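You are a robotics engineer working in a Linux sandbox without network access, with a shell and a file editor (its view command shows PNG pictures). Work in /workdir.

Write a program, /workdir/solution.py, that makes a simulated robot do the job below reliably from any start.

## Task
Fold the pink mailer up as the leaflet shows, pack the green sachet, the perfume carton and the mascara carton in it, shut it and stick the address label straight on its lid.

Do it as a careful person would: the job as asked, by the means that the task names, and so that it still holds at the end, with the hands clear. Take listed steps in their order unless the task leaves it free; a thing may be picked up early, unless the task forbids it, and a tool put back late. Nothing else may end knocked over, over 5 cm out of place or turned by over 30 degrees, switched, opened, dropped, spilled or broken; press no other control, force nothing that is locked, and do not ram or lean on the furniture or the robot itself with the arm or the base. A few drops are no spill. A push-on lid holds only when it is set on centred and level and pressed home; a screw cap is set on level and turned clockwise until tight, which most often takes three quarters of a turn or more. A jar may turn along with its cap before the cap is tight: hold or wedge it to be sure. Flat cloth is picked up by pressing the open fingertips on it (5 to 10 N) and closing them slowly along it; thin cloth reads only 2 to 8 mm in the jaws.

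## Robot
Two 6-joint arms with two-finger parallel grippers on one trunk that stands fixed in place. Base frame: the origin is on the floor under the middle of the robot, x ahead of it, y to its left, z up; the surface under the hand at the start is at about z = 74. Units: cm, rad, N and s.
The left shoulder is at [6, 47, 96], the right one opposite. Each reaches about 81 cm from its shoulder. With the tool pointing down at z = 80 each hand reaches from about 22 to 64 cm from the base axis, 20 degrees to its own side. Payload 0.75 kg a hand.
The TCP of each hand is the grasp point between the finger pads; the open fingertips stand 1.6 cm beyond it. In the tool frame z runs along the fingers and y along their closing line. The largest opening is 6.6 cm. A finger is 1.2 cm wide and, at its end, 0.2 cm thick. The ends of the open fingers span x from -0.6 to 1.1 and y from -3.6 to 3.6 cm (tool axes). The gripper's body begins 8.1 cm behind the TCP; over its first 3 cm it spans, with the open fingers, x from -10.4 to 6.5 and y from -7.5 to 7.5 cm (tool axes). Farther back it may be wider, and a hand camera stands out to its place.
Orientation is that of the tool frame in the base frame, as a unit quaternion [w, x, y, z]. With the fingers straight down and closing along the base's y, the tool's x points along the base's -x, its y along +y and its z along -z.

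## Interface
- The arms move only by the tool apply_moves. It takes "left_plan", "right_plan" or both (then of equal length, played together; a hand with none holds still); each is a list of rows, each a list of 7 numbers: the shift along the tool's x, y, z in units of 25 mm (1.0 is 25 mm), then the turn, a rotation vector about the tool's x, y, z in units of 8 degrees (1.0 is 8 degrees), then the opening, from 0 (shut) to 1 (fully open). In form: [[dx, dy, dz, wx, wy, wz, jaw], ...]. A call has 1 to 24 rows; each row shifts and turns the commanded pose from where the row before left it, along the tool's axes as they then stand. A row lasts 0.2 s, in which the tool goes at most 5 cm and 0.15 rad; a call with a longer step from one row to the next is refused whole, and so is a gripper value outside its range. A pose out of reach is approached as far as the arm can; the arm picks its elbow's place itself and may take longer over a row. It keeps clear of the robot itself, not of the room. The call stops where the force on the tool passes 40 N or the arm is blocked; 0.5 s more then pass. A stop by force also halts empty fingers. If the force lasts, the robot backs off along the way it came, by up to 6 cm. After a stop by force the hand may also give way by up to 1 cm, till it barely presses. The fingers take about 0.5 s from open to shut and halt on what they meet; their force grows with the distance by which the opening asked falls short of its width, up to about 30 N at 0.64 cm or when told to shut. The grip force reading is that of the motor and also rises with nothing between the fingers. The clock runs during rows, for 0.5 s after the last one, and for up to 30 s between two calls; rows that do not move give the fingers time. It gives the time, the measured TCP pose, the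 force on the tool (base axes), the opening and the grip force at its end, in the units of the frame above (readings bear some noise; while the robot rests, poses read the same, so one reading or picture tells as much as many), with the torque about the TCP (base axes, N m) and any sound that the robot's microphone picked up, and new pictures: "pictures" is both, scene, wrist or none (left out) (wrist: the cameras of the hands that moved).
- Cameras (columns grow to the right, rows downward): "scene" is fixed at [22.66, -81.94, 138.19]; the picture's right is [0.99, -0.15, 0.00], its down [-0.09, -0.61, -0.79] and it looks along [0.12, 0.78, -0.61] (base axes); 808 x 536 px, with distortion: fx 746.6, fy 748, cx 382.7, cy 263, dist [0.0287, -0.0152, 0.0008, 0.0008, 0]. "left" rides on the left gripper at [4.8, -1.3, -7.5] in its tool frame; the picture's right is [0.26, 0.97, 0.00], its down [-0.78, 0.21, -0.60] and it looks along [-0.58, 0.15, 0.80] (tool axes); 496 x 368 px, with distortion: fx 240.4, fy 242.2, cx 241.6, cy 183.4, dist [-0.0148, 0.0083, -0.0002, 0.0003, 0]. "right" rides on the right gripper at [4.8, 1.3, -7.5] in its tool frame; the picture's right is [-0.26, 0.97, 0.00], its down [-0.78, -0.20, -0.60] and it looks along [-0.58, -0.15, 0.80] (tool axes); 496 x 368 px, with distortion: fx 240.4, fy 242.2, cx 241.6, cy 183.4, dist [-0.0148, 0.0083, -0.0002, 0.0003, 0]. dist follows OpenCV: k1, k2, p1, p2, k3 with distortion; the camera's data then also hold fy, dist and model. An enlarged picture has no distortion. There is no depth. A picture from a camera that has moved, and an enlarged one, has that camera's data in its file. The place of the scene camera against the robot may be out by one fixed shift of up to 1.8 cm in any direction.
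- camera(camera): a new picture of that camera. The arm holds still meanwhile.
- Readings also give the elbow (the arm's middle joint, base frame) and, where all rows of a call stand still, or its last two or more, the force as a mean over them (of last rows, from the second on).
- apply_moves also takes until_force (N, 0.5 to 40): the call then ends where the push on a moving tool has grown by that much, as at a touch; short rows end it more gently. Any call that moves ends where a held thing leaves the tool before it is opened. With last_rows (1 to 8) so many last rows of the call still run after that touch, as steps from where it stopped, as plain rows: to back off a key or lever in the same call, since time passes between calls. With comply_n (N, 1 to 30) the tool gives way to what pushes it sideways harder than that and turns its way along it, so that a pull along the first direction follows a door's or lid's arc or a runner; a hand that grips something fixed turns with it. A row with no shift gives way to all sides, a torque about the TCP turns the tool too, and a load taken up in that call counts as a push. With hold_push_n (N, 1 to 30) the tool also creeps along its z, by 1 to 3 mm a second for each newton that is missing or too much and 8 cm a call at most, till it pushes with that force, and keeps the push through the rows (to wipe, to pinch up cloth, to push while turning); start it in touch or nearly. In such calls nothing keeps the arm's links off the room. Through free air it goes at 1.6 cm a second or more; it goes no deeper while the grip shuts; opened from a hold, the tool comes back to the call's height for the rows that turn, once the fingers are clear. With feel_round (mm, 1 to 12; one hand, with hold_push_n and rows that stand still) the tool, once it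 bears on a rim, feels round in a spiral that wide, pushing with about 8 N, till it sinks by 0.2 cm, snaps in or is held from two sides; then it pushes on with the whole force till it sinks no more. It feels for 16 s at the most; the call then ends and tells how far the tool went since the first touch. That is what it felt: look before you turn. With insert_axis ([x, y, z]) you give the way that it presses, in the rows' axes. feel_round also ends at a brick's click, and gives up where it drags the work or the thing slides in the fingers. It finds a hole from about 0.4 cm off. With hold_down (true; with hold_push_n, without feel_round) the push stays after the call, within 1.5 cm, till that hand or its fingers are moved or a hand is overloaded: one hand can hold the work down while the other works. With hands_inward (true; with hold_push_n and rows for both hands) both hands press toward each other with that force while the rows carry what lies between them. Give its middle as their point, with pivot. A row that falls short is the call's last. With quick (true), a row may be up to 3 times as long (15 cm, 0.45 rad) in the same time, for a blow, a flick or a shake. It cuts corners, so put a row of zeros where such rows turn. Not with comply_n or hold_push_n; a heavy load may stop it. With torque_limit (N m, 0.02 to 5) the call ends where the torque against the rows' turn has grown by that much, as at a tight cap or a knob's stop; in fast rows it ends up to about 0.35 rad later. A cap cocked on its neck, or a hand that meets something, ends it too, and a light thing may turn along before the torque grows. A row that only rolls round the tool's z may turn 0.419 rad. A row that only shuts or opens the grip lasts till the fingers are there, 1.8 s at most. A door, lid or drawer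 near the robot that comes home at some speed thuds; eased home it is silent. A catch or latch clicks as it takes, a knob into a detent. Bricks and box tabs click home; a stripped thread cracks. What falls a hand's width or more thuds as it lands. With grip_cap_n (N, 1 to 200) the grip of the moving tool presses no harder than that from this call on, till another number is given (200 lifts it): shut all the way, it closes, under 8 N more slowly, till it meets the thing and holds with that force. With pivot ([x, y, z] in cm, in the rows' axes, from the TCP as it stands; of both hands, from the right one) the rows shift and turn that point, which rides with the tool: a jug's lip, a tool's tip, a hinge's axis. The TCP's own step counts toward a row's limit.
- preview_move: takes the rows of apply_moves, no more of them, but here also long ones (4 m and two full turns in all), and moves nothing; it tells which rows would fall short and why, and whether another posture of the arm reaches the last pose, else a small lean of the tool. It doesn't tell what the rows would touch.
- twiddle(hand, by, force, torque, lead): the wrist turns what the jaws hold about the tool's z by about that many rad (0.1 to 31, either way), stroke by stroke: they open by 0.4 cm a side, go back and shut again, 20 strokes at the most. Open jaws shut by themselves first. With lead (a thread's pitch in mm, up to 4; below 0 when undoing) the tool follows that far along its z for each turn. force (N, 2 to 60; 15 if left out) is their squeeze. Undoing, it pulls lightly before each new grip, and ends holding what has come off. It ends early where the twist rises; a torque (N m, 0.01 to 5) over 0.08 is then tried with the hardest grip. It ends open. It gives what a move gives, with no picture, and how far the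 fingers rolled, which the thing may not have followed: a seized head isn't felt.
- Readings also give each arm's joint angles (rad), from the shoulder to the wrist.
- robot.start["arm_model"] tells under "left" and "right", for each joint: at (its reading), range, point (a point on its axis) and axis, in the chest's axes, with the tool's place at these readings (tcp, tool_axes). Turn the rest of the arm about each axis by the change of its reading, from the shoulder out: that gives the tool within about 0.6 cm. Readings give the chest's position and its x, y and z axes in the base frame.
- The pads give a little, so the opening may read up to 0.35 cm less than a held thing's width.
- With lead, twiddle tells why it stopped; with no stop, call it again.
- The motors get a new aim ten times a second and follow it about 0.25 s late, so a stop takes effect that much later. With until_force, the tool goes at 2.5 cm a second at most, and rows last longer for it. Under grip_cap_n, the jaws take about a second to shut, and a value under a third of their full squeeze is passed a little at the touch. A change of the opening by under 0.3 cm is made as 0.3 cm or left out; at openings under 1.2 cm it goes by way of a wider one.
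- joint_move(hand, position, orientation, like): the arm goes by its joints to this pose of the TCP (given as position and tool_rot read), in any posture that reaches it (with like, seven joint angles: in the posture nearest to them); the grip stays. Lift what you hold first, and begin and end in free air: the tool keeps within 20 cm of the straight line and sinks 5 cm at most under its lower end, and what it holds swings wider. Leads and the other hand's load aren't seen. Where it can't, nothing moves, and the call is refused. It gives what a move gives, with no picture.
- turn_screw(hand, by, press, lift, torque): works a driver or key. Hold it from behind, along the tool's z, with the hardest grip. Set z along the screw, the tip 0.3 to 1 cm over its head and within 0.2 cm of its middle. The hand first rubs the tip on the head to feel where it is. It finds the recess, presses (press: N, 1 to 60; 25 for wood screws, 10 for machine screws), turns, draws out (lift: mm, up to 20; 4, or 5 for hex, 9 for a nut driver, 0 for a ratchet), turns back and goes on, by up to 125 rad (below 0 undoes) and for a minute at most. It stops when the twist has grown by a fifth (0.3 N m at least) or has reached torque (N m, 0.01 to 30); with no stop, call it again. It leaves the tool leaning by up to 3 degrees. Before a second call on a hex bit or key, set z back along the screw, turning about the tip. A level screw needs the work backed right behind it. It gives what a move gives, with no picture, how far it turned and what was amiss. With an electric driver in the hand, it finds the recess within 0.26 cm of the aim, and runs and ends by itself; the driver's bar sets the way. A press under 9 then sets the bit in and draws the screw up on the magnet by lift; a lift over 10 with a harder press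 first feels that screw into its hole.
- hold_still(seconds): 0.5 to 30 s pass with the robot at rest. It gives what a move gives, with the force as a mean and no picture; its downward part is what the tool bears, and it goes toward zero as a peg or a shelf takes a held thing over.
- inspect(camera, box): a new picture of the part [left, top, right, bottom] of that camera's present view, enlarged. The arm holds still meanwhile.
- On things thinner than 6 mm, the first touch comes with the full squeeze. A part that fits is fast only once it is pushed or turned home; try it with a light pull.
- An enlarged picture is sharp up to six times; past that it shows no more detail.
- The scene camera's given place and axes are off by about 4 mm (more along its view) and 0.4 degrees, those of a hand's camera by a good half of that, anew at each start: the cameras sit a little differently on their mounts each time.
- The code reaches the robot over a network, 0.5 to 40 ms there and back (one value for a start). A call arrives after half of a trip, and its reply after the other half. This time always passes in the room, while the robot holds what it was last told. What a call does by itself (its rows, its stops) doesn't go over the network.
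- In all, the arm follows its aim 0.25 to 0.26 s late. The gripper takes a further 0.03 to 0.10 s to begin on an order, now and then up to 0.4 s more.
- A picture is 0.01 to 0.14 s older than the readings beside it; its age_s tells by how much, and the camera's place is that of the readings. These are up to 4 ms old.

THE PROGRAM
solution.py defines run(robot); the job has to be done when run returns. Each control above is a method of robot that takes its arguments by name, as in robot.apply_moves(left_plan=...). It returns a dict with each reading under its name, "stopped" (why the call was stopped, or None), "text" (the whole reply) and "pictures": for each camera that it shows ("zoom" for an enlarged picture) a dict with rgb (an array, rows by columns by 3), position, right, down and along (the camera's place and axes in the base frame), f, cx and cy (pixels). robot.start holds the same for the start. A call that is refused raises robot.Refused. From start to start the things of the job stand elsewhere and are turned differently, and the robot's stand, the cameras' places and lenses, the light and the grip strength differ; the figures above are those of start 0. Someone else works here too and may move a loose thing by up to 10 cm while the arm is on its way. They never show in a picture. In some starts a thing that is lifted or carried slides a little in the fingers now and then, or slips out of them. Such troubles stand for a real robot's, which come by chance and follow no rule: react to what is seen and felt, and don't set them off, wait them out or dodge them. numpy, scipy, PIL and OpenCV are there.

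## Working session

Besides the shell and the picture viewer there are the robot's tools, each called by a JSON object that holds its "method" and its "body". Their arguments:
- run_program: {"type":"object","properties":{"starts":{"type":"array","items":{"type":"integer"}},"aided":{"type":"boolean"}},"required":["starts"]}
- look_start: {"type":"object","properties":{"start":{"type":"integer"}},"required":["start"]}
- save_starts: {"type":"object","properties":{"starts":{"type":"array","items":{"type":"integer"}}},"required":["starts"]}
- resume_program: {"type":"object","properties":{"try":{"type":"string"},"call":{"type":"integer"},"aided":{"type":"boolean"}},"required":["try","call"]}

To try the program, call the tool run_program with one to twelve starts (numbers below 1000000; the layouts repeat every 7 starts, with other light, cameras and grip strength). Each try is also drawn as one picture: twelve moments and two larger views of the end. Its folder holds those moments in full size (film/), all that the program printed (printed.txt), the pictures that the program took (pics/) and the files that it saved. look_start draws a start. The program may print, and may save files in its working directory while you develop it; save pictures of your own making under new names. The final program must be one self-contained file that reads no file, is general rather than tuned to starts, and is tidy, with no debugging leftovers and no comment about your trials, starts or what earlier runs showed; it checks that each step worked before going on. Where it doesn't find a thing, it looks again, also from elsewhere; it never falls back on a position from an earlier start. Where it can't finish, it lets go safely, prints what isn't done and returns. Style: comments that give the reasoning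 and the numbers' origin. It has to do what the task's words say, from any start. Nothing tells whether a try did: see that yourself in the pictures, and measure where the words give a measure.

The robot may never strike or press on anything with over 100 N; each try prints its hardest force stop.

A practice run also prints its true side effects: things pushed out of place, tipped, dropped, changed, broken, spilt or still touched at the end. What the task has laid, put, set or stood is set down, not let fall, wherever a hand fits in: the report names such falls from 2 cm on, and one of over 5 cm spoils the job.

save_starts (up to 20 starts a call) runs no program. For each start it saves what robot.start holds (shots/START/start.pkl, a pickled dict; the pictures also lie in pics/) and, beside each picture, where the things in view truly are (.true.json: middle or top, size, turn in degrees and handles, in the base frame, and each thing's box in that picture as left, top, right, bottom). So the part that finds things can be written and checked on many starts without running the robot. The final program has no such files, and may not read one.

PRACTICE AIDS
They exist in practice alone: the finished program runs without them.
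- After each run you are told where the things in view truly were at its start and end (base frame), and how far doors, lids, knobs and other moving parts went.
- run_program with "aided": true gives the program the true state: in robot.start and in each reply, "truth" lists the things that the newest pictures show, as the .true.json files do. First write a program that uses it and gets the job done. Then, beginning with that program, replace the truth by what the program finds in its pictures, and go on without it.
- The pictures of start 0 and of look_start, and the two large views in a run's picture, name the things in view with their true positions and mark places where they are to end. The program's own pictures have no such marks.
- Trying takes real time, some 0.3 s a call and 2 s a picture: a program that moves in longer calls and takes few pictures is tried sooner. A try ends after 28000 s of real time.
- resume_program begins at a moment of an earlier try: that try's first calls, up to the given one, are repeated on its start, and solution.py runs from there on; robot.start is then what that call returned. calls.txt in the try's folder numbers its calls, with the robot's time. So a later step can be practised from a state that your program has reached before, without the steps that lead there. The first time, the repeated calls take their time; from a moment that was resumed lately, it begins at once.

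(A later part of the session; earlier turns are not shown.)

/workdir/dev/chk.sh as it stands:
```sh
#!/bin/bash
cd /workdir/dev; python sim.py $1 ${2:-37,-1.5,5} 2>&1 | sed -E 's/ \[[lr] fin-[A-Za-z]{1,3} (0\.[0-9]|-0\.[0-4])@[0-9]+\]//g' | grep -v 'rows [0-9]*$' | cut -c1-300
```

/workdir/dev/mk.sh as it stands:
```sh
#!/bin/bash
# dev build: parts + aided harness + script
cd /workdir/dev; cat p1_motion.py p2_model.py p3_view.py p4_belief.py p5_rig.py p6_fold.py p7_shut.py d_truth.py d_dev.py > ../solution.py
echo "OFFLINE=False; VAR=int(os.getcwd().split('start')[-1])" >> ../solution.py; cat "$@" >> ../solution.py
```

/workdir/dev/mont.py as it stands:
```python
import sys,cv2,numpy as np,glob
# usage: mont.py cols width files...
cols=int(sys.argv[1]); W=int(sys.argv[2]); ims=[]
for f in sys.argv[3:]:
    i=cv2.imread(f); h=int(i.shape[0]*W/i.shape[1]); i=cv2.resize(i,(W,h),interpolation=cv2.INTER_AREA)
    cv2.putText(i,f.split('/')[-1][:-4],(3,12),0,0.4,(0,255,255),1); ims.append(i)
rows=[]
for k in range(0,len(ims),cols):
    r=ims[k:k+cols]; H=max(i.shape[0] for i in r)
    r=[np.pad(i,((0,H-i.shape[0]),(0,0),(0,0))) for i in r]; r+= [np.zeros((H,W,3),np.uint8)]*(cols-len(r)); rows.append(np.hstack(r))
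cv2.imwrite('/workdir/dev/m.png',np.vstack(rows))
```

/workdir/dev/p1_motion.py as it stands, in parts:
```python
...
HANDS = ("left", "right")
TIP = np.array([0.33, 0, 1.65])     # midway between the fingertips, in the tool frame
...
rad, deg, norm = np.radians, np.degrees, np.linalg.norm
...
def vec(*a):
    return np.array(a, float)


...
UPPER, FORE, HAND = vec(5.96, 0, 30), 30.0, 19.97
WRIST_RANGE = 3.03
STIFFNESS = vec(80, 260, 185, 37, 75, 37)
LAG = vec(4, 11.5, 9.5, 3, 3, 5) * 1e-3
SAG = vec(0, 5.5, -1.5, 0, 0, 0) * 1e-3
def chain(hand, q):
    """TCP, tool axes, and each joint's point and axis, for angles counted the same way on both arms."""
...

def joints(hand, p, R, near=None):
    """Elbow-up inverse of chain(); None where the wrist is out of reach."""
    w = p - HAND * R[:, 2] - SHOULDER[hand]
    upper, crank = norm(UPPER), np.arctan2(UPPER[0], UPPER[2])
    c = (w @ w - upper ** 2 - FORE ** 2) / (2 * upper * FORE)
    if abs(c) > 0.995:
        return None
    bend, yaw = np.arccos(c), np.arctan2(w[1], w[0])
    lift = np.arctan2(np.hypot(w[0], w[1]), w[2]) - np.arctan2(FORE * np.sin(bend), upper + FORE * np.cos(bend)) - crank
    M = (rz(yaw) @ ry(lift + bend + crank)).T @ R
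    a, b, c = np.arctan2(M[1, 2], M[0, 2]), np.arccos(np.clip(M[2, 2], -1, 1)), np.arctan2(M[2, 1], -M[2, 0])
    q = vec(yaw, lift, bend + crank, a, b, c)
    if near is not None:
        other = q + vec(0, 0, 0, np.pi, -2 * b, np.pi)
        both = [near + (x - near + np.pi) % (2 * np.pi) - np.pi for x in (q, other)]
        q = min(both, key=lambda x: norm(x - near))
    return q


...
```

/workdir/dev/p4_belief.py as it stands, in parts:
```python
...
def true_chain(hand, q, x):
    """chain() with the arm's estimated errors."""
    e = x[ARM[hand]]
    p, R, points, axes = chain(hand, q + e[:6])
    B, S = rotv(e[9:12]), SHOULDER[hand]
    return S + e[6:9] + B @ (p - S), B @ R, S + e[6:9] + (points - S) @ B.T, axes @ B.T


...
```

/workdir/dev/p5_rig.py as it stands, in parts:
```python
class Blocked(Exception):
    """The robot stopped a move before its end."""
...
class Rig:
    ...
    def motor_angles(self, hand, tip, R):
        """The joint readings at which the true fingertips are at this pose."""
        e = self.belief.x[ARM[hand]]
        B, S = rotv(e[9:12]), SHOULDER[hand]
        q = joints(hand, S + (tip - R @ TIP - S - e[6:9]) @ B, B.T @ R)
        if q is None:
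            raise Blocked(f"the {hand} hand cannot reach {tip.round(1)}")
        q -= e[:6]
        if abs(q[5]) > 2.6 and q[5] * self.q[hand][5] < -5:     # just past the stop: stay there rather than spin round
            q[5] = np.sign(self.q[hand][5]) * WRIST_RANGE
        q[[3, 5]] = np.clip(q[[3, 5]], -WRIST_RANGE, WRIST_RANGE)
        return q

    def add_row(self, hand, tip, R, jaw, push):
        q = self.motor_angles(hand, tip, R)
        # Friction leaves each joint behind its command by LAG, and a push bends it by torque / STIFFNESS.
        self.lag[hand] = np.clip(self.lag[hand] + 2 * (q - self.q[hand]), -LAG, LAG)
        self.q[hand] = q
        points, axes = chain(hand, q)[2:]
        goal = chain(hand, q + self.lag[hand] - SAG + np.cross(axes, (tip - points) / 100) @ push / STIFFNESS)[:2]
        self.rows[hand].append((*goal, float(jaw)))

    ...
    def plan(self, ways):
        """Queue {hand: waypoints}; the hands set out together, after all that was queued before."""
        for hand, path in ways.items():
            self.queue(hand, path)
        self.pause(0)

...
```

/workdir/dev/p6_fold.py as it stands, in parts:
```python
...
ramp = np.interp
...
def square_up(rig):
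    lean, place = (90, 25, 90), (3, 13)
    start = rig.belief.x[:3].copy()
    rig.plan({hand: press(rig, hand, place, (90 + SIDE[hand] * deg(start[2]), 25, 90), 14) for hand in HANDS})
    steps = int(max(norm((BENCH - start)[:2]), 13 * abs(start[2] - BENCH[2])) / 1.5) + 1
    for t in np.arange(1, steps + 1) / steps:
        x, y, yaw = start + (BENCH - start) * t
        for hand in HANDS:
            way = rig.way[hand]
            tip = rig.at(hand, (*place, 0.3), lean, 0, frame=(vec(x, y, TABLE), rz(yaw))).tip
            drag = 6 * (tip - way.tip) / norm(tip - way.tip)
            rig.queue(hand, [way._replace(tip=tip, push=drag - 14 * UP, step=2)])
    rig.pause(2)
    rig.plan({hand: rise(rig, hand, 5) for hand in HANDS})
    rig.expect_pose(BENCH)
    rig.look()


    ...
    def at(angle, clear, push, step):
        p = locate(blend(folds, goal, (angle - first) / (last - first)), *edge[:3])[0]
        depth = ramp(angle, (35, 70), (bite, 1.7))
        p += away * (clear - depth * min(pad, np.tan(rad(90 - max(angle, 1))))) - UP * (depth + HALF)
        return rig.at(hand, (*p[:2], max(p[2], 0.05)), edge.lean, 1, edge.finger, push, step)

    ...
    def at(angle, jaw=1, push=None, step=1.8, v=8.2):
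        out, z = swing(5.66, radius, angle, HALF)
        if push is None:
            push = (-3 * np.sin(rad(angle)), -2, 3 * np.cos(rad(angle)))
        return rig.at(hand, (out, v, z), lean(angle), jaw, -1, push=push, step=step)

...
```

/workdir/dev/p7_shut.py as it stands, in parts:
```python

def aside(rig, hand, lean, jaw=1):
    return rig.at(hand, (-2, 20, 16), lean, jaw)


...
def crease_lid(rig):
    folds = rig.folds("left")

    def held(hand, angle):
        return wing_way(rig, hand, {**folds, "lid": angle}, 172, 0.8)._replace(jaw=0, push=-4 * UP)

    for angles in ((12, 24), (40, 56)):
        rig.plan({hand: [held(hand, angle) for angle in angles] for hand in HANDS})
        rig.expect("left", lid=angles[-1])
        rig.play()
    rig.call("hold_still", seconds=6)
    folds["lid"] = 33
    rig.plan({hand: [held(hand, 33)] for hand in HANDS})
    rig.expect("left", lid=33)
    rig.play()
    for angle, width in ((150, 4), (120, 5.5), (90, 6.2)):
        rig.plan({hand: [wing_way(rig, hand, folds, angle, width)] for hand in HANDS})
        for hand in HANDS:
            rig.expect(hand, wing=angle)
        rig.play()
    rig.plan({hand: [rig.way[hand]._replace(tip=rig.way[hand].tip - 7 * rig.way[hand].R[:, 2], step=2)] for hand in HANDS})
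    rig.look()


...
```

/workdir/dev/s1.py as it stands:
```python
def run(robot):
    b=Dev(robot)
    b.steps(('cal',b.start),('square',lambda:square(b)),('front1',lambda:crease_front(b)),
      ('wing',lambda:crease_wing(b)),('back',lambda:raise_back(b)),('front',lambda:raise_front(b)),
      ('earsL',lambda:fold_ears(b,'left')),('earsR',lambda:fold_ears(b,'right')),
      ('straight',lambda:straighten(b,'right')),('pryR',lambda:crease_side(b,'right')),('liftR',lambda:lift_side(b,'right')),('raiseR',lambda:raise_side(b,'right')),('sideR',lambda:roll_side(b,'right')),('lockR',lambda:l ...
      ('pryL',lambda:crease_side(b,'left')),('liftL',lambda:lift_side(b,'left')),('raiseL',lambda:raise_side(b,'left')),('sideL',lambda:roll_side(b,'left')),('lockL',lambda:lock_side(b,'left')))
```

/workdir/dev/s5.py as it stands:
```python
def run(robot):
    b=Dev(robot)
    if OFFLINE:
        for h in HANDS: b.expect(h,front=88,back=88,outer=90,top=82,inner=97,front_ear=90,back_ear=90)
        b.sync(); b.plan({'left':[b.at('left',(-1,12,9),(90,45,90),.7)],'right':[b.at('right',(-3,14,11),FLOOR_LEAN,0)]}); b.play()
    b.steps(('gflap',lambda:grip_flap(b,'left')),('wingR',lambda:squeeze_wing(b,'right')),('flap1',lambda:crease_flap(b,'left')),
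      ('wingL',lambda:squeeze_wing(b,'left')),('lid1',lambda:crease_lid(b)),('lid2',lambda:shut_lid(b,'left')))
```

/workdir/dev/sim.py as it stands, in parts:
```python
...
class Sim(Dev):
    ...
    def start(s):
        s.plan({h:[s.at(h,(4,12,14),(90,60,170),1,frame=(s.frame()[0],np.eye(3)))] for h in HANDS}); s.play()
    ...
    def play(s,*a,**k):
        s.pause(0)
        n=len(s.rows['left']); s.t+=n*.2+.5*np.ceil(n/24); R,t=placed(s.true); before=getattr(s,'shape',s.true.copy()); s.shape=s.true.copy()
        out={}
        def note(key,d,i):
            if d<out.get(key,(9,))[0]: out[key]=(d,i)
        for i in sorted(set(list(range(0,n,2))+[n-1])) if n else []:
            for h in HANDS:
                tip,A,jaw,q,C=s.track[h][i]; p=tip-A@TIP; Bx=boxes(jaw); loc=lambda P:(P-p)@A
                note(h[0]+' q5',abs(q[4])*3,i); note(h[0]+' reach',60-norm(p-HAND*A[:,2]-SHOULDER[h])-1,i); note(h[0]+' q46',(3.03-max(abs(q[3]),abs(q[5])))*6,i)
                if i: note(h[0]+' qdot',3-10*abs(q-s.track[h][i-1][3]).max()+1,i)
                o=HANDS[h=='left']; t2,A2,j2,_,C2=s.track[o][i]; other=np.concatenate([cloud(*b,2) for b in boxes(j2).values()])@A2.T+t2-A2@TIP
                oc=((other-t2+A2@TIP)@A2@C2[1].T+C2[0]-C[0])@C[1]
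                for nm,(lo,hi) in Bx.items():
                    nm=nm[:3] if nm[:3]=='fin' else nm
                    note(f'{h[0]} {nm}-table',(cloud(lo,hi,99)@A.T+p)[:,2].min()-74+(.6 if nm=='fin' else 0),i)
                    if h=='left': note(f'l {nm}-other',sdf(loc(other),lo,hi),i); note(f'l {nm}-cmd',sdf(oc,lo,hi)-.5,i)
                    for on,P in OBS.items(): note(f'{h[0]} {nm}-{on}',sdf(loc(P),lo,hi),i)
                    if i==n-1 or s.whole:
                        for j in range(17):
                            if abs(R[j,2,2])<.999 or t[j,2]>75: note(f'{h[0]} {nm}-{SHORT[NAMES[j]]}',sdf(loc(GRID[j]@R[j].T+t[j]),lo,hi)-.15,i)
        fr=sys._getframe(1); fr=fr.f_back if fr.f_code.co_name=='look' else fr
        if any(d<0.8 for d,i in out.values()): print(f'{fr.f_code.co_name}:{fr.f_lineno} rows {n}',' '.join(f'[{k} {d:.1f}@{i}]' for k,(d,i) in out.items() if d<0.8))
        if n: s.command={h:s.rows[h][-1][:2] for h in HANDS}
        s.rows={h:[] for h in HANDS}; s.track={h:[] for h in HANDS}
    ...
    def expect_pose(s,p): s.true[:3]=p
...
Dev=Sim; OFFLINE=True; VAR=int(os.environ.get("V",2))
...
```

```bash
cd /workdir/dev; python - <<'E'
s=open('p1_motion.py').read()
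s=s.replace("WRIST_RANGE = 3.03\n","LOWEST, HIGHEST = vec(-3.03, -1.79, 0.3, -3.03, -1.81, -3.03), vec(3.03, 1.2, 3.08, 3.03, 2.17, 3.03)\n")
s=s.replace('''def joints(hand, p, R, near=None):
    """Elbow-up inverse of chain(); None where the wrist is out of reach."""''','''def joints(hand, p, R, near=None):
    """Elbow-up inverse of chain(). The arm stretches toward a wrist place that is out of its reach."""''')
s=s.replace('''    if abs(c) > 0.995:
        return None
    bend, yaw = np.arccos(c), np.arctan2(w[1], w[0])
    lift = np.arctan2(np.hypot(w[0], w[1]), w[2]) - np.arctan2(FORE * np.sin(bend), upper + FORE * np.cos(bend)) - crank
''','''    bend, yaw = np.arccos(np.clip(c, -0.97, 0.99)), np.arctan2(w[1], w[0])
    lift = np.arctan2(np.hypot(w[0], w[1]), w[2]) - np.arctan2(FORE * np.sin(bend), upper + FORE * np.cos(bend)) - crank
''')
open('p1_motion.py','w').write(s)
s=open('p5_rig.py').read()
s=s.replace('''        if q is None:
            raise Blocked(f"the {hand} hand cannot reach {tip.round(1)}")
        q -= e[:6]
''','''        q -= e[:6]
''')
s=s.replace('''            q[5] = np.sign(self.q[hand][5]) * WRIST_RANGE
        q[[3, 5]] = np.clip(q[[3, 5]], -WRIST_RANGE, WRIST_RANGE)
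        return q
''','''            q[5] = np.sign(self.q[hand][5]) * HIGHEST[5]
        q = np.clip(q, LOWEST, HIGHEST)
        if norm(true_chain(hand, q, self.belief.x)[0] + R @ TIP - tip) > 3:
            raise Blocked(f"the {hand} hand cannot reach {tip.round(1)}")
        return q
''')
s=s.replace('''        goal = chain(hand, q + self.lag[hand] - SAG + np.cross(axes, (tip - points) / 100) @ push / STIFFNESS)[:2]
''','''        bent = q + self.lag[hand] - SAG + np.cross(axes, (tip - points) / 100) @ push / STIFFNESS
        goal = chain(hand, np.clip(bent, LOWEST, HIGHEST))[:2]
''')
open('p5_rig.py','w').write(s)
s=open('sim.py').read()
s=s.replace("note(h[0]+' q5',abs(q[4])*3,i);","note(h[0]+' q5',abs(q[4])*3,i); note(h[0]+' q2',(1.2-q[1])*30,i);")
open('sim.py','w').write(s)
s=open('p7_shut.py').read()
s=s.replace('''    rig.plan({hand: [held(hand, 33)] for hand in HANDS})
''','''    start = rig.belief.x[:3].copy()
    for t in np.linspace(0.25, 1, 4):
        rig.belief.x[:3] = start + (SHUTTING_PLACE - start) * t
        rig.plan({hand: [held(hand, ramp(t, (0, 1), (56, 33)))._replace(step=2)] for hand in HANDS})
    rig.expect_pose(SHUTTING_PLACE)
''')
s=s.replace('''

def aside(''','''

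SHUTTING_PLACE = vec(35, 0, 0)


def aside(''',1)
open('p7_shut.py','w').write(s)
E
./chk.sh s5.py 40,1.4,3 | grep -v 'fin-Flap -*0.[01]@0\]$' | tail -n +9; ./chk.sh s1.py | grep -E 'q2|reach|Block'
```

```text
== wingL t 46
crease_lid:70 rows 4 [l fin-Lid -0.5@2] [l fin-Lw -0.6@2] [r fin-Lid -0.5@2] [r fin-Rw -0.6@2]
crease_lid:70 rows 6 [l fin-Lid -0.5@2] [l fin-Lw -0.6@4] [r fin-Lid -0.5@2] [r fin-Rw -0.6@4]
crease_lid:79 rows 4 [l fin-Lid -0.5@0] [l fin-Lw -0.6@0] [r fin-Lid -0.7@0] [r fin-Rw -0.7@0]
== lid1 t 54
== lid2 t 75
```

```bash
cd /workdir/dev; ./mk.sh s5.py
```

```text
(no output)
```

{"method": "resume_program", "body": {"try": "056_start1", "call": 191, "aided": true}}

```text
start 1: the program ran to its end; ended at 478 s after 23 calls; force stops 0; side effects: none; picture: runs/057_start1/film.png
truly, at the start (base frame, cm): pink mailer middle [35.0, -4.4, 74.1], turned -60.0 degrees; green sachet middle [48.2, -32.6, 78.4], turned -91.0 degrees; pink mailer inside top [35.4, -4.2, 74.3], turned -60.0 degrees; perfume carton middle [40.7, -32.4, 77.2], turned -89.0 degrees; mascara carton middle [33.2, -32.3, 77.2], turned -83.0 degrees; address label middle [39.2, 38.8, 81.5], turned -110.0 degrees; sample block middle [40.2, -32.4, 75.2], turned -91.0 degrees; pink mailer left outer wall middle [28.8, 6.4, 74.1], turned to -0.0 degrees (shut 90.0, open 0.0); pink mailer right inner wall middle [44.7, -21.3, 74.1], turned to 0.0 degrees (shut 90.0, open 0.0); pink mailer left back ear middle [36.9, 9.9, 74.1], turned to 0.0 degrees (shut 90.0, open 0.0); pink mailer right wall top middle [43.0, -18.3, 74.1], turned to 0.0 degrees (shut 90.0, open 0.0); pink mailer back wall middle [42.7, 0.0, 74.1], turned to -0.0 degrees (shut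 90.0, open 0.0); pink mailer right front ear middle [33.2, -18.7, 74.1], turned to -0.0 degrees (shut 90.0, open 0.0); pink mailer left wall top middle [27.1, 9.5, 74.1], turned to 0.0 degrees (shut 90.0, open 0.0); pink mailer right outer wall middle [41.3, -15.3, 74.1], turned to -0.0 degrees (shut 90.0, open 0.0); pink mailer left front ear middle [21.8, 1.3, 74.1], turned to -0.0 degrees (shut 90.0, open 0.0)
truly, at the end (base frame, cm): pink mailer middle [36.0, 0.3, 74.1], turned -98.0 degrees; green sachet middle [48.2, -32.6, 78.4], turned -91.0 degrees; perfume carton middle [40.7, -32.4, 77.2], turned -89.0 degrees; mascara carton middle [33.2, -32.3, 77.2], turned -83.0 degrees; address label middle [39.2, 38.8, 81.5], turned -110.0 degrees; pink mailer lid middle [36.0, 0.3, 80.2], turned to 91.5 degrees (shut 90.0, open 0.0); pink mailer right wall top middle [34.8, -8.6, 80.5], turned to 82.3 degrees (shut 90.0, open 0.0); pink mailer front wall middle [30.4, 1.1, 77.3], turned to 89.3 degrees (shut 90.0, open 0.0); pink mailer tuck flap middle [30.7, 1.0, 77.2], turned to 88.1 degrees (shut 90.0, open 0.0); pink mailer right outer wall middle [34.8, -9.0, 77.3], turned to 89.6 degrees (shut 90.0, open 0.0); pink mailer right inner wall middle [34.9, -8.3, 77.4], turned to 97.0 degrees (shut 90.0, open 0.0); pink mailer left wall top middle [37.2, 9.3, 80.5], turned to 81.6 degrees (shut 90.0, open 0.0); pink mailer right front ear middle [31.7, -8.2, 77.2], turned to 89.5 degrees (shut 90.0, open 0.0); pink mailer left inner wall middle [37.1, 8.9, 77.5], turned to 97.6 degrees (shut 90.0, open 0.0); pink mailer back wall middle [41.5, -0.4, 77.3], turned to 90.9 degrees (shut 90.0, open 0.0); pink mailer left outer wall middle [37.2, 9.6, 77.3], turned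 to 89.6 degrees (shut 90.0, open 0.0)
truly, parts that move: pink mailer left outer wall turns from 90 (shut) to 0 (open) degrees: -0 at the start, -0 to 89.6 on the way, 89.6 at the end; pink mailer right inner wall turns from 90 (shut) to 0 (open) degrees: 0 at the start, 0 to 97.1 on the way, 97 at the end; pink mailer left back ear turns from 90 (shut) to 0 (open) degrees: 0 at the start, 0 to 89.5 on the way, 89.5 at the end; pink mailer right wall top turns from 90 (shut) to 0 (open) degrees: 0 at the start, 0 to 82.3 on the way, 82.3 at the end; pink mailer back wall turns from 90 (shut) to 0 (open) degrees: -0 at the start, -0 to 91.2 on the way, 90.9 at the end; pink mailer right front ear turns from 90 (shut) to 0 (open) degrees: -0 at the start, -0 to 89.5 on the way, 89.5 at the end; pink mailer left wall top turns from 90 (shut) to 0 (open) degrees: 0 at the start, 0 to 81.8 on the way, 81.6 at the end; pink mailer right outer wall turns from 90 (shut) to 0 (open) degrees: -0 at the start, -0 to 89.6 on the way, 89.6 at the end
resume 0.07 wingL
192 433.6 l 3.7 5.0 11.9 F 3 5 3 w0.7/24; r 3.9 5.2 11.5 F 4 4 3 w0.6/24; F?89 B?89 Lid=26 Flap=59 Lo?90 Lt=82 Li?98 Lfe?90 Lbe=90 Lw=172 Ro=90 Rt=82 Ri=97 Rfe?90 Rbe=90 Rw=172 | 40.8 2.3 -1.0 z74.5 t3
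193 435.3 l 1.2 4.9 9.5 F 1 4 7 w0.7/24; r 1.6 5.2 9.2 F 1 5 8 w0.6/24; Lid=58 | 41.4 2.2 -1.0 z74.3 t2
195 443.1 l 2.9 5.0 11.2 F 5 2 -0 w0.7/24; r 3.2 5.3 10.8 F 5 -0 0 w0.6/24; Lid=34 | 35.4 0.1 -0.3
196 443.8 l 2.6 4.9 11.5 F 4 -3 -5 w4.0/0; r 2.7 5.2 11.1 F 3 -4 -5 w4.1/0; Lid=28 Lw=135 Rw=132 | 36.1 0.1 0.0 z74.2 t1
197 445.2 l 2.1 6.2 11.3 F 5 -4 -4 w5.5/0; r 2.3 6.6 11.0 F 4 -2 -5 w5.5/0; Lw=109 Rw=104 | 36.4 0.2 0.9
198 446.2 l 2.1 8.2 11.4 F 4 -4 -4 w6.2/0; r 2.2 8.5 10.9 F 4 -4 -5 w6.2/0; Lw=103 | 36.5 0.2 0.6
199 447.7 l 0.2 14.2 14.3 F 4 -3 -3 w6.2/0; r 0.3 14.4 14.0 F 3 -4 -5 w6.2/0; F?89 B?89 Lid?28 Flap?59 Lo=90 Lt=82 Li=98 Lfe=90 Lbe?90 Lw=103 Ro=90 Rt=82 Ri=97 Rfe=90 Rbe?90 Rw=103 | 36.5 0.2 0.6
== mark lid1 call 199 t 447.7
200 453.1 l 0.2 0.2 15.8 F 8 -7 0 w5.9/0; r 2.9 17.1 18.3 F -3 2 -2 w0.0/18; B=91 | 36.5 0.2 0.7
201 457.2 r 6.3 2.3 3.5 F 7 -4 -6 w0.0/19;  | 36.5 0.2 0.9
202 458.5 l -2.2 0.1 12.9 F 7 -7 0 w5.3/1; Lid=46 Flap=63 | 36.5 0.2 0.9
203 459.9 l -2.3 0.4 11.7 F 4 -7 0 w5.0/1; r 6.4 2.3 3.7 F 8 -4 -5 w0.0/19; Lid=52 Flap=82 | 36.7 0.3 -0.6
204 460.9 l -2.1 0.6 10.8 F 1 -5 1 w4.5/2; r 6.2 2.3 3.7 F 6 0 -1 w0.0/18; Lid=56 Flap=105 | 36.8 0.4 -3.3
205 461.8 l -1.8 0.8 10.2 F -3 -3 1 w3.8/3; r 6.5 2.5 3.8 F 9 -0 -2 w0.0/18; Lid=61 Flap=115 | 37.4 0.5 -7.3
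206 462.7 l -2.0 0.8 9.2 F -7 1 5 w3.6/3; Lid=68 | 37.6 0.4 -8.0
207 463.6 l -2.3 0.8 8.1 F -6 1 5 w3.6/1; Lid=75 | 37.7 0.4 -8.5
208 465.4 l -4.0 0.5 8.5 F 3 -7 -0 w5.5/1; r 6.3 2.2 3.8 F -1 0 -2 w0.0/19; Lid=70 Flap=103 | 36.5 0.3 -8.0
209 466.3 l -5.2 0.6 7.6 F -2 5 3 w6.6/0; Lid=80 Flap=98 | 36.1 0.2 -7.4
210 467.2 l -5.3 0.5 6.4 F 2 -1 4 w6.6/0; Lid=90 Flap=90 | 36.1 0.2 -7.4
211 467.9 l -5.3 0.6 6.2 F 2 1 12 w6.6/0; Lid=91 Flap=88 | 36.0 0.3 -7.7
213 475.1 F=89 B=91 Lid=92 Flap=88 Lo=90 Lt=82 Li=98 Lfe?90 Lbe?90 Lw?103 Ro=90 Rt=82 Ri=97 Rfe?90 Rbe?90 Rw?103 | 36.1 0.3 -7.7
214 477.7 l -5.2 0.3 14.6 F 1 0 -4 w6.6/0; r 7.8 14.4 8.6 F 5 -2 -4 w0.0/19; F=89 B=91 Lid=92 Flap=88 Lo=90 Lt=82 Li=98 Lfe?90 Lbe?90 Lw?103 Ro=90 Rt=82 Ri=97 Rfe=90 Rbe?90 Rw?103 | 36.0 0.3 -7.5
== mark lid2 call 214 t 477.7
```

```bash
cd /workdir; python - <<'E'
import json,glob
for s in range(7):
    seen=set()
    for f in sorted(glob.glob(f'shots/{s}/pics/*.true.json')):
        d=json.load(open(f)); T=d if isinstance(d,list) else d.get('things',d)
        for t in T:
            if t['name'] in seen or t['name'].startswith('pink mailer'): continue
            seen.add(t['name'])
            if s<2 or 'label' in t['name']: print(s,{k:v for k,v in t.items() if k!='box'})
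E
ls shots/1/pics
```

```text
0 {'name': 'green sachet', 'centre': [45.7, -35.1, 78.4], 'size': [6.0, 0.6, 8.0], 'yaw': -89.0, 'tilt': 0, 'foot_top_z': [74.4, 82.4]}
0 {'name': 'perfume carton', 'centre': [38.2, -35.3, 77.2], 'size': [7.5, 2.8, 1.7], 'yaw': -86.0, 'tilt': 0, 'foot_top_z': [76.4, 78.1]}
0 {'name': 'mascara carton', 'centre': [30.7, -35.4, 77.2], 'size': [9.0, 2.0, 1.7], 'yaw': -80.0, 'tilt': 0, 'foot_top_z': [76.4, 78.1]}
0 {'name': 'address label', 'centre': [35.7, 37.3, 81.5], 'size': [6.0, 8.5, 0.0], 'yaw': -73.0, 'tilt': 0, 'foot_top_z': [81.4, 81.6]}
0 {'name': 'sample block', 'centre': [37.7, -35.3, 75.2], 'size': [12.0, 23.0, 2.4], 'yaw': -89.0, 'tilt': 0, 'foot_top_z': [74.0, 76.4]}
1 {'name': 'green sachet', 'centre': [48.2, -32.6, 78.4], 'size': [6.0, 0.6, 8.0], 'yaw': -91.0, 'tilt': 0, 'foot_top_z': [74.4, 82.4]}
1 {'name': 'perfume carton', 'centre': [40.7, -32.4, 77.2], 'size': [7.5, 2.8, 1.7], 'yaw': -89.0, 'tilt': 0, 'foot_top_z': [76.4, 78.1]}
1 {'name': 'mascara carton', 'centre': [33.2, -32.3, 77.2], 'size': [9.0, 2.0, 1.7], 'yaw': -83.0, 'tilt': 0, 'foot_top_z': [76.4, 78.1]}
1 {'name': 'address label', 'centre': [39.2, 38.8, 81.5], 'size': [6.0, 8.5, 0.0], 'yaw': -110.0, 'tilt': 0, 'foot_top_z': [81.4, 81.6]}
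1 {'name': 'sample block', 'centre': [40.2, -32.4, 75.2], 'size': [12.0, 23.0, 2.4], 'yaw': -91.0, 'tilt': 0, 'foot_top_z': [74.0, 76.4]}
2 {'name': 'address label', 'centre': [38.8, 37.5, 81.5], 'size': [6.0, 8.5, 0.0], 'yaw': -105.0, 'tilt': 0, 'foot_top_z': [81.4, 81.6]}
3 {'name': 'address label', 'centre': [39.7, 38.1, 81.5], 'size': [6.0, 8.5, 0.0], 'yaw': -116.0, 'tilt': 0, 'foot_top_z': [81.4, 81.6]}
4 {'name': 'address label', 'centre': [34.3, 39.5, 81.5], 'size': [6.0, 8.5, 0.0], 'yaw': -99.0, 'tilt': 0, 'foot_top_z': [81.4, 81.6]}
5 {'name': 'address label', 'centre': [43.8, 37.4, 81.5], 'size': [6.0, 8.5, 0.0], 'yaw': -104.0, 'tilt': 0, 'foot_top_z': [81.4, 81.6]}
6 {'name': 'address label', 'centre': [35.5, 40.6, 81.5], 'size': [6.0, 8.5, 0.0], 'yaw': -120.0, 'tilt': 0, 'foot_top_z': [81.4, 81.6]}
000_left.json
000_left.png
000_left.true.json
000_right.json
000_right.png
000_right.true.json
000_scene.json
000_scene.png
000_scene.true.json
```

View /workdir/runs/057_start1/film.png

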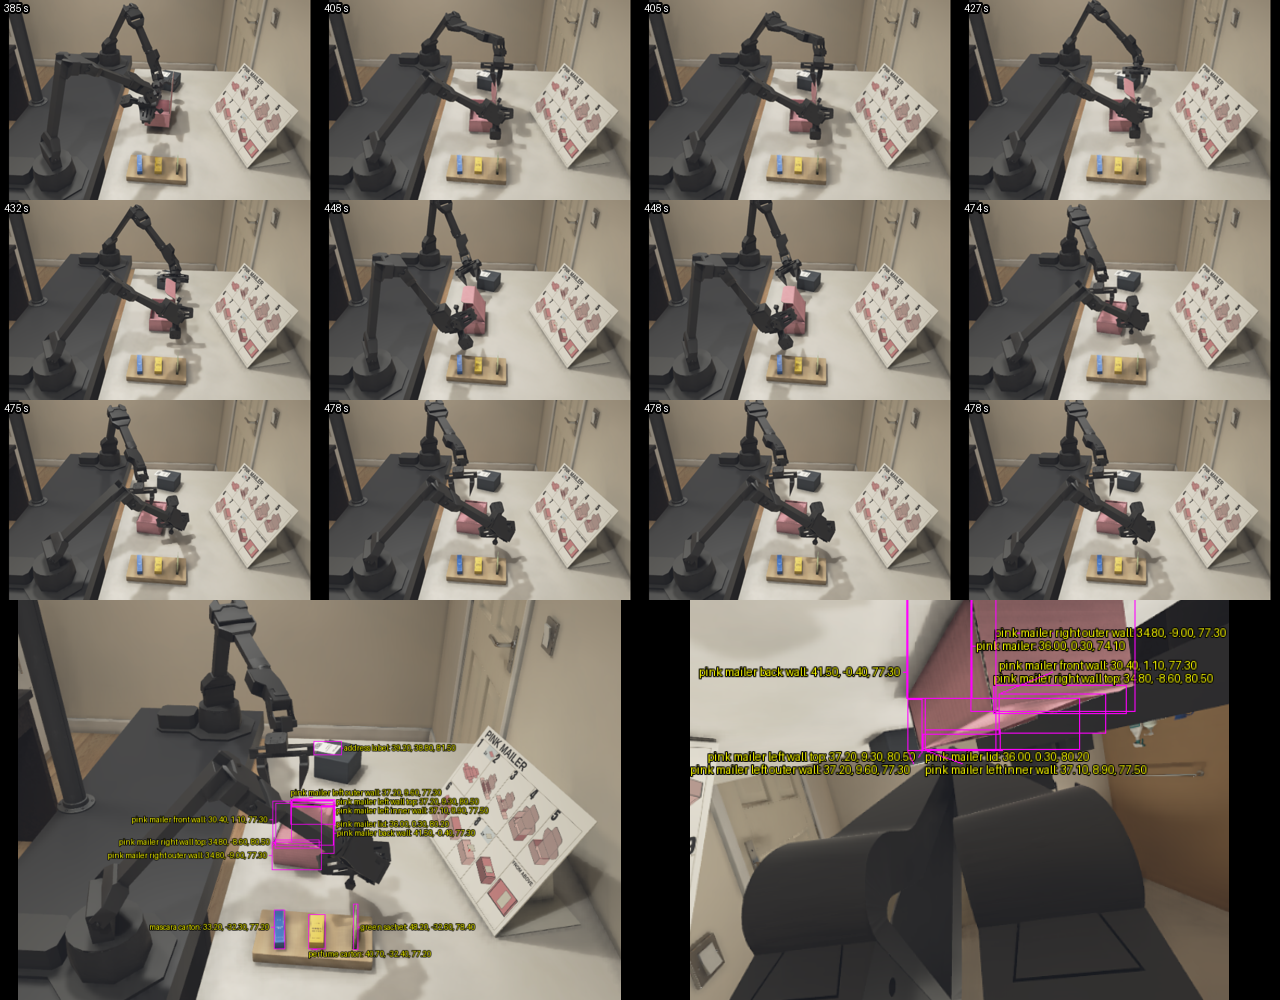

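```bash
cd /workdir/dev; cat > s6.py <<'E'
def run(robot):
    b=Dev(robot); b.start()
    T={t['name']:t for t in robot.start.get('truth',[])}
    W=(vec(0,0,74),np.eye(3))
    L=T['address label']['centre'] if T else (39,38,81.5)
    for (pl,ll),(pr,lr) in ((((L[0]-3,L[1]-3,16),(0,0,-90)),((40,30,16),(0,0,-90))),
                            (((L[0]-2,L[1]-4,17),(0,10,180-45)),((38,30,14),(20,15,180))),
                            (((L[0]-8,L[1]-6,9),(-60,45,0)),((45,8,22),(0,45,0))),
                            (((L[0]-10,L[1]-2,9),(-20,50,-90)),((50,8,22),(0,55,0)))):
        b.plan({'left':[b.at('left',pl,ll,1,frame=W)],'right':[b.at('right',pr,lr,1,frame=W)]}); b.play('both')
E
./chk.sh s6.py
```

```text
run:10 rows 30 [r q46 0.6@14]
run:10 rows 17 [l rail-stand 0.1@16]
```

```bash
cd /workdir/dev; sed -i 's/((L\[0\]-10,L\[1\]-2,9),(-20,50,-90))/((L[0]-8,L[1]-2,11),(-20,45,-90))/' s6.py; ./chk.sh s6.py; ./mk.sh s6.py
```

```text
run:10 rows 30 [r q46 0.6@14]
```

{"method": "run_program", "body": {"starts": [1], "aided": true}}

```text
start 1: the program ran to its end; ended at 31 s after 9 calls; force stops 0; side effects: none; picture: runs/058_start1/film.png
truly, at the start (base frame, cm): pink mailer middle [35.0, -4.4, 74.1], turned -60.0 degrees; green sachet middle [48.2, -32.6, 78.4], turned -91.0 degrees; pink mailer inside top [35.4, -4.2, 74.3], turned -60.0 degrees; perfume carton middle [40.7, -32.4, 77.2], turned -89.0 degrees; mascara carton middle [33.2, -32.3, 77.2], turned -83.0 degrees; address label middle [39.2, 38.8, 81.5], turned -110.0 degrees; sample block middle [40.2, -32.4, 75.2], turned -91.0 degrees; pink mailer left outer wall middle [28.8, 6.4, 74.1], turned to -0.0 degrees (shut 90.0, open 0.0); pink mailer right inner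 wall middle [44.7, -21.3, 74.1], turned to 0.0 degrees (shut 90.0, open 0.0); pink mailer left back ear middle [36.9, 9.9, 74.1], turned to 0.0 degrees (shut 90.0, open 0.0); pink mailer right wall top middle [43.0, -18.3, 74.1], turned to 0.0 degrees (shut 90.0, open 0.0); pink mailer back wall middle [42.7, 0.0, 74.1], turned to -0.0 degrees (shut 90.0, open 0.0); pink mailer right front ear middle [33.2, -18.7, 74.1], turned to -0.0 degrees (shut 90.0, open 0.0); pink mailer left wall top middle [27.1, 9.5, 74.1], turned to 0.0 degrees (shut 90.0, open 0.0); pink mailer right outer wall middle [41.3, -15.3, 74.1], turned to -0.0 degrees (shut 90.0, open 0.0); pink mailer left front ear middle [21.8, 1.3, 74.1], turned to -0.0 degrees (shut 90.0, open 0.0)
truly, at the end (base frame, cm): pink mailer middle [35.0, -4.4, 74.1], turned -60.0 degrees; green sachet middle [48.2, -32.6, 78.4], turned -91.0 degrees; pink mailer inside top [35.4, -4.2, 74.3], turned -60.0 degrees; perfume carton middle [40.7, -32.4, 77.2], turned -89.0 degrees; mascara carton middle [33.2, -32.3, 77.2], turned -83.0 degrees; address label middle [39.2, 38.8, 81.5], turned -110.0 degrees; label feeder middle [43.0, 37.5, 77.7], turned -110.0 degrees; pink mailer right back ear middle [48.3, -10.1, 74.1], turned to 0.0 degrees (shut 90.0, open 0.0); pink mailer right lid wing middle [55.5, -4.9, 74.1], turned to 0.0 degrees (shut 90.0, open 0.0); pink mailer back wall middle [42.7, 0.0, 74.1], turned to -0.0 degrees (shut 90.0, open 0.0); pink mailer right outer wall middle [41.3, -15.3, 74.1], turned to -0.0 degrees (shut 90.0, open 0.0); pink mailer right wall top middle [43.0, -18.3, 74.1], turned to 0.0 degrees (shut 90.0, open 0.0); pink mailer lid middle [50.2, 4.3, 74.1], turned to -0.0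 degrees (shut 90.0, open 0.0); pink mailer right inner wall middle [44.7, -21.3, 74.1], turned to 0.0 degrees (shut 90.0, open 0.0); pink mailer left inner wall middle [25.4, 12.4, 74.1], turned to 0.0 degrees (shut 90.0, open 0.0); pink mailer left wall top middle [27.1, 9.5, 74.1], turned to 0.0 degrees (shut 90.0, open 0.0)
truly, parts that move: pink mailer left outer wall turns from 90 (shut) to 0 (open) degrees: -0 at the start, -0 to -0 on the way, -0 at the end; pink mailer right inner wall turns from 90 (shut) to 0 (open) degrees: 0 at the start, 0 to 0 on the way, 0 at the end; pink mailer left back ear turns from 90 (shut) to 0 (open) degrees: 0 at the start, 0 to 0 on the way, 0 at the end; pink mailer right wall top turns from 90 (shut) to 0 (open) degrees: 0 at the start, 0 to 0 on the way, 0 at the end; pink mailer back wall turns from 90 (shut) to 0 (open) degrees: -0 at the start, -0 to -0 on the way, -0 at the end; pink mailer right front ear turns from 90 (shut) to 0 (open) degrees: -0 at the start, -0 to -0 on the way, -0 at the end; pink mailer left wall top turns from 90 (shut) to 0 (open) degrees: 0 at the start, 0 to 0 on the way, 0 at the end; pink mailer right outer wall turns from 90 (shut) to 0 (open) degrees: -0 at the start, -0 to -0 on the way, -0 at the end
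1 2.4 l 9.9 9.4 15.8 F 3 -10 -0 w6.6/0; r -3.1 13.3 16.0 F 1 0 2 w6.6/0;  | 35.0 -4.4 29.8
2 5.9 l 9.4 8.5 14.1 F 5 -5 -4 w6.6/0; r -2.4 12.4 13.8 F 6 -0 -3 w6.6/0;  | 35.0 -4.4 29.8
shift [ 0.77 -0.04 -0.01]
3 11.4 l 19.3 33.8 16.0 F 4 -5 -0 w6.6/0; r -8.6 23.9 16.0 F 7 1 -0 w6.6/0;  | 35.0 -4.4 29.9
4 12.3 l 19.8 34.8 16.1 F 4 -3 -1 w6.6/0; r -8.9 24.3 16.2 F 7 0 0 w6.6/0;  | 35.0 -4.4 29.9
5 17.8 l 20.1 33.9 17.0 F 4 -3 0 w6.6/0; r -10.6 23.4 14.3 F 4 -0 -0 w6.6/0;  | 35.0 -4.4 29.9
6 19.7 l 20.4 33.6 17.2 F 4 -3 0 w6.6/0;  | 35.0 -4.4 29.9
7 25.1 l 14.2 34.8 9.1 F 0 -0 2 w6.6/0; r 3.8 10.0 20.7 F -6 4 -0 w6.6/0;  | 35.0 -4.4 29.9
8 26.6 r 6.2 7.7 21.8 F -7 4 -0 w6.6/0;  | 35.0 -4.4 29.8
9 30.7 l 16.1 38.0 11.3 F -1 -6 -3 w6.6/0; r 10.7 10.1 21.9 F -7 2 -0 w6.6/0;  | 35.0 -4.4 29.8
```

```bash
cd /workdir; ls runs/058_start1/pics | grep png; python dev/mont.py 3 496 $(ls runs/058_start1/pics/*left.png | tail -4) $(ls runs/058_start1/pics/*right.png | tail -4|head -2)
```

```text
000_left.png
000_right.png
000_scene.png
001_left.png
001_right.png
002_left.png
002_right.png
006_left.png
006_right.png
006_scene.png
009_left.png
009_right.png
009_scene.png
012_left.png
012_right.png
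012_scene.png
013_left.png
013_right.png
013_scene.png
```

View /workdir/dev/m.png

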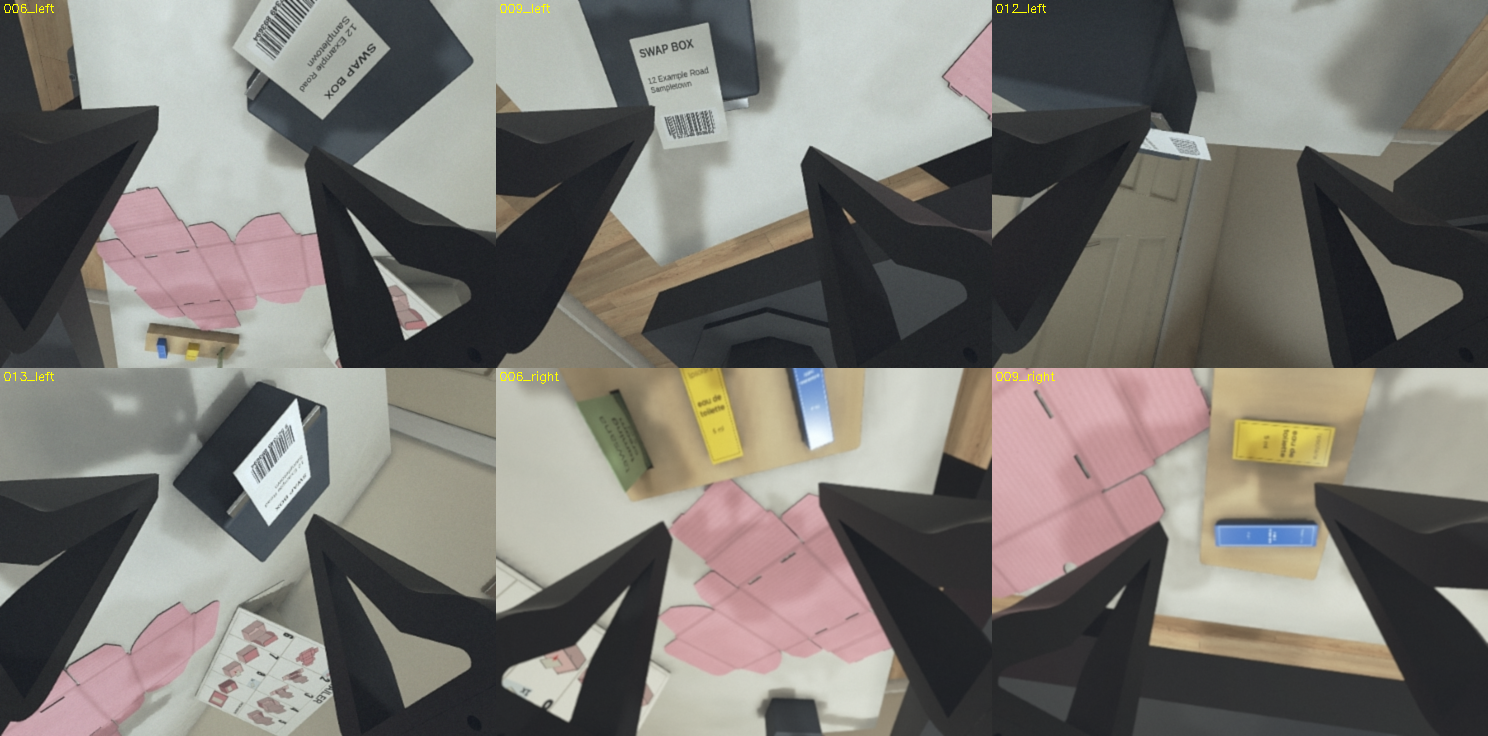

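```bash
cd /workdir; ls runs/*/pics/*zoom*.png 2>/dev/null | head -30; ls pics start0/pics
```

```text
runs/002_start3/pics/001_zoom.png
runs/002_start3/pics/002_zoom.png
runs/002_start3/pics/003_zoom.png
runs/002_start3/pics/004_zoom.png
runs/002_start3/pics/005_zoom.png
runs/002_start3/pics/006_zoom.png
runs/003_start0/pics/010_zoom.png
runs/003_start0/pics/011_zoom.png
runs/003_start0/pics/012_zoom.png
runs/003_start0/pics/013_zoom.png
runs/003_start0/pics/014_zoom.png
runs/003_start0/pics/015_zoom.png
runs/003_start0/pics/038_zoom.png
runs/003_start0/pics/040_zoom.png
runs/003_start0/pics/042_zoom.png
runs/004_start3/pics/005_zoom.png
runs/004_start3/pics/006_zoom.png
runs/004_start3/pics/007_zoom.png
runs/004_start3/pics/008_zoom.png
runs/004_start3/pics/009_zoom.png
runs/004_start3/pics/010_zoom.png
runs/004_start3/pics/011_zoom.png
runs/004_start3/pics/012_zoom.png
runs/004_start3/pics/013_zoom.png
runs/004_start3/pics/017_zoom.png
runs/004_start3/pics/019_zoom.png
runs/004_start3/pics/021_zoom.png
runs/004_start3/pics/024_zoom.png
runs/004_start3/pics/026_zoom.png
runs/004_start3/pics/028_zoom.png
pics:

start0/pics:
000_left.json
000_left.png
000_right.json
000_right.png
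000_scene.json
000_scene.png
```

```bash
cd /workdir; python dev/mont.py 6 250 runs/002_start3/pics/*zoom.png runs/003_start0/pics/*zoom.png runs/004_start3/pics/00[5-9]_zoom.png runs/004_start3/pics/01[0-3]_zoom.png
```

```text
(no output)
```

View /workdir/dev/m.png

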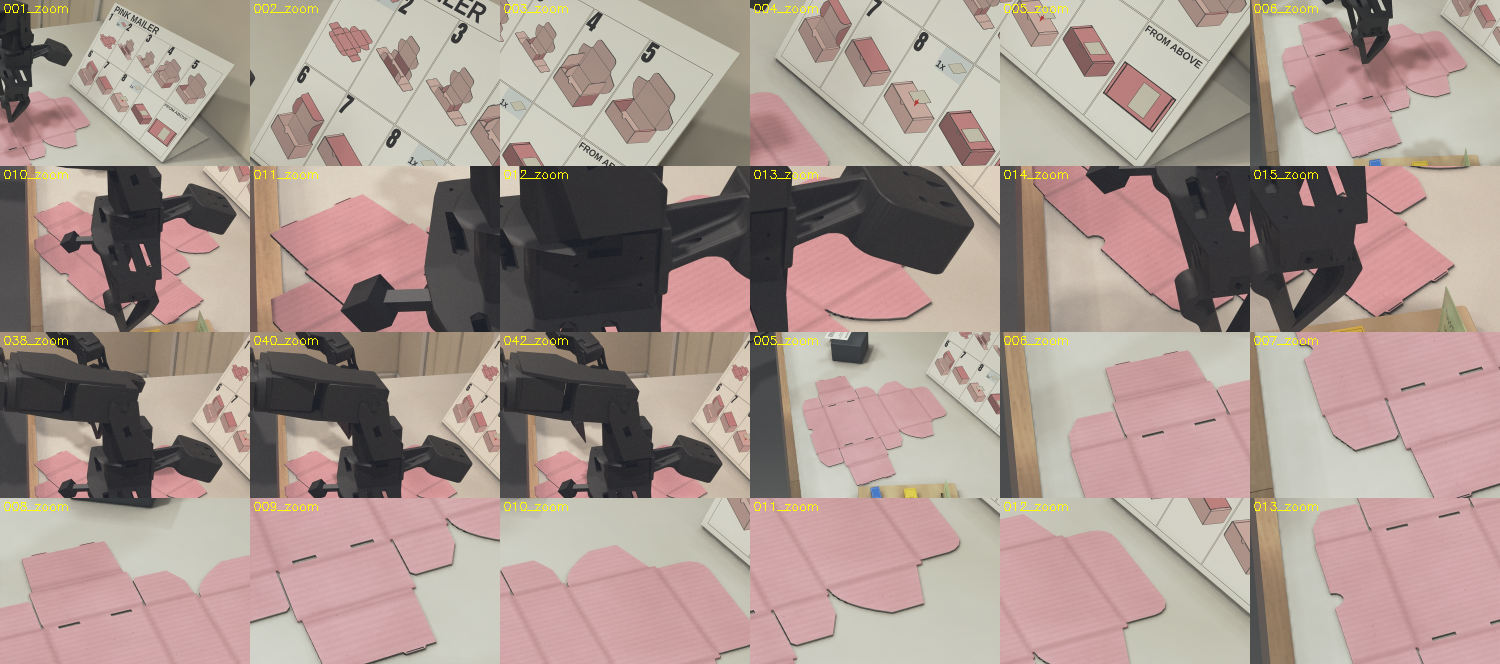

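View /workdir/runs/002_start3/pics/005_zoom.png

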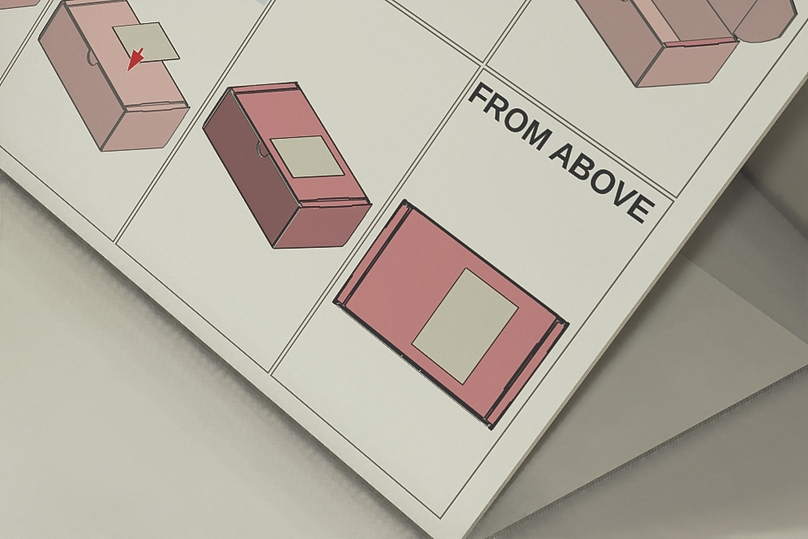

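```bash
cd /workdir; python - <<'E'
import cv2,numpy as np
ims=[]
for s in range(7):
    im=cv2.imread(f'shots/{s}/pics/000_scene.png'); ims.append(cv2.resize(im,None,fx=.6,fy=.6))
ims.append(ims[0]*0)
cv2.imwrite('dev/m.png',np.vstack([np.hstack(ims[:4]),np.hstack(ims[4:])]))
E
```

```text
(no output)
```

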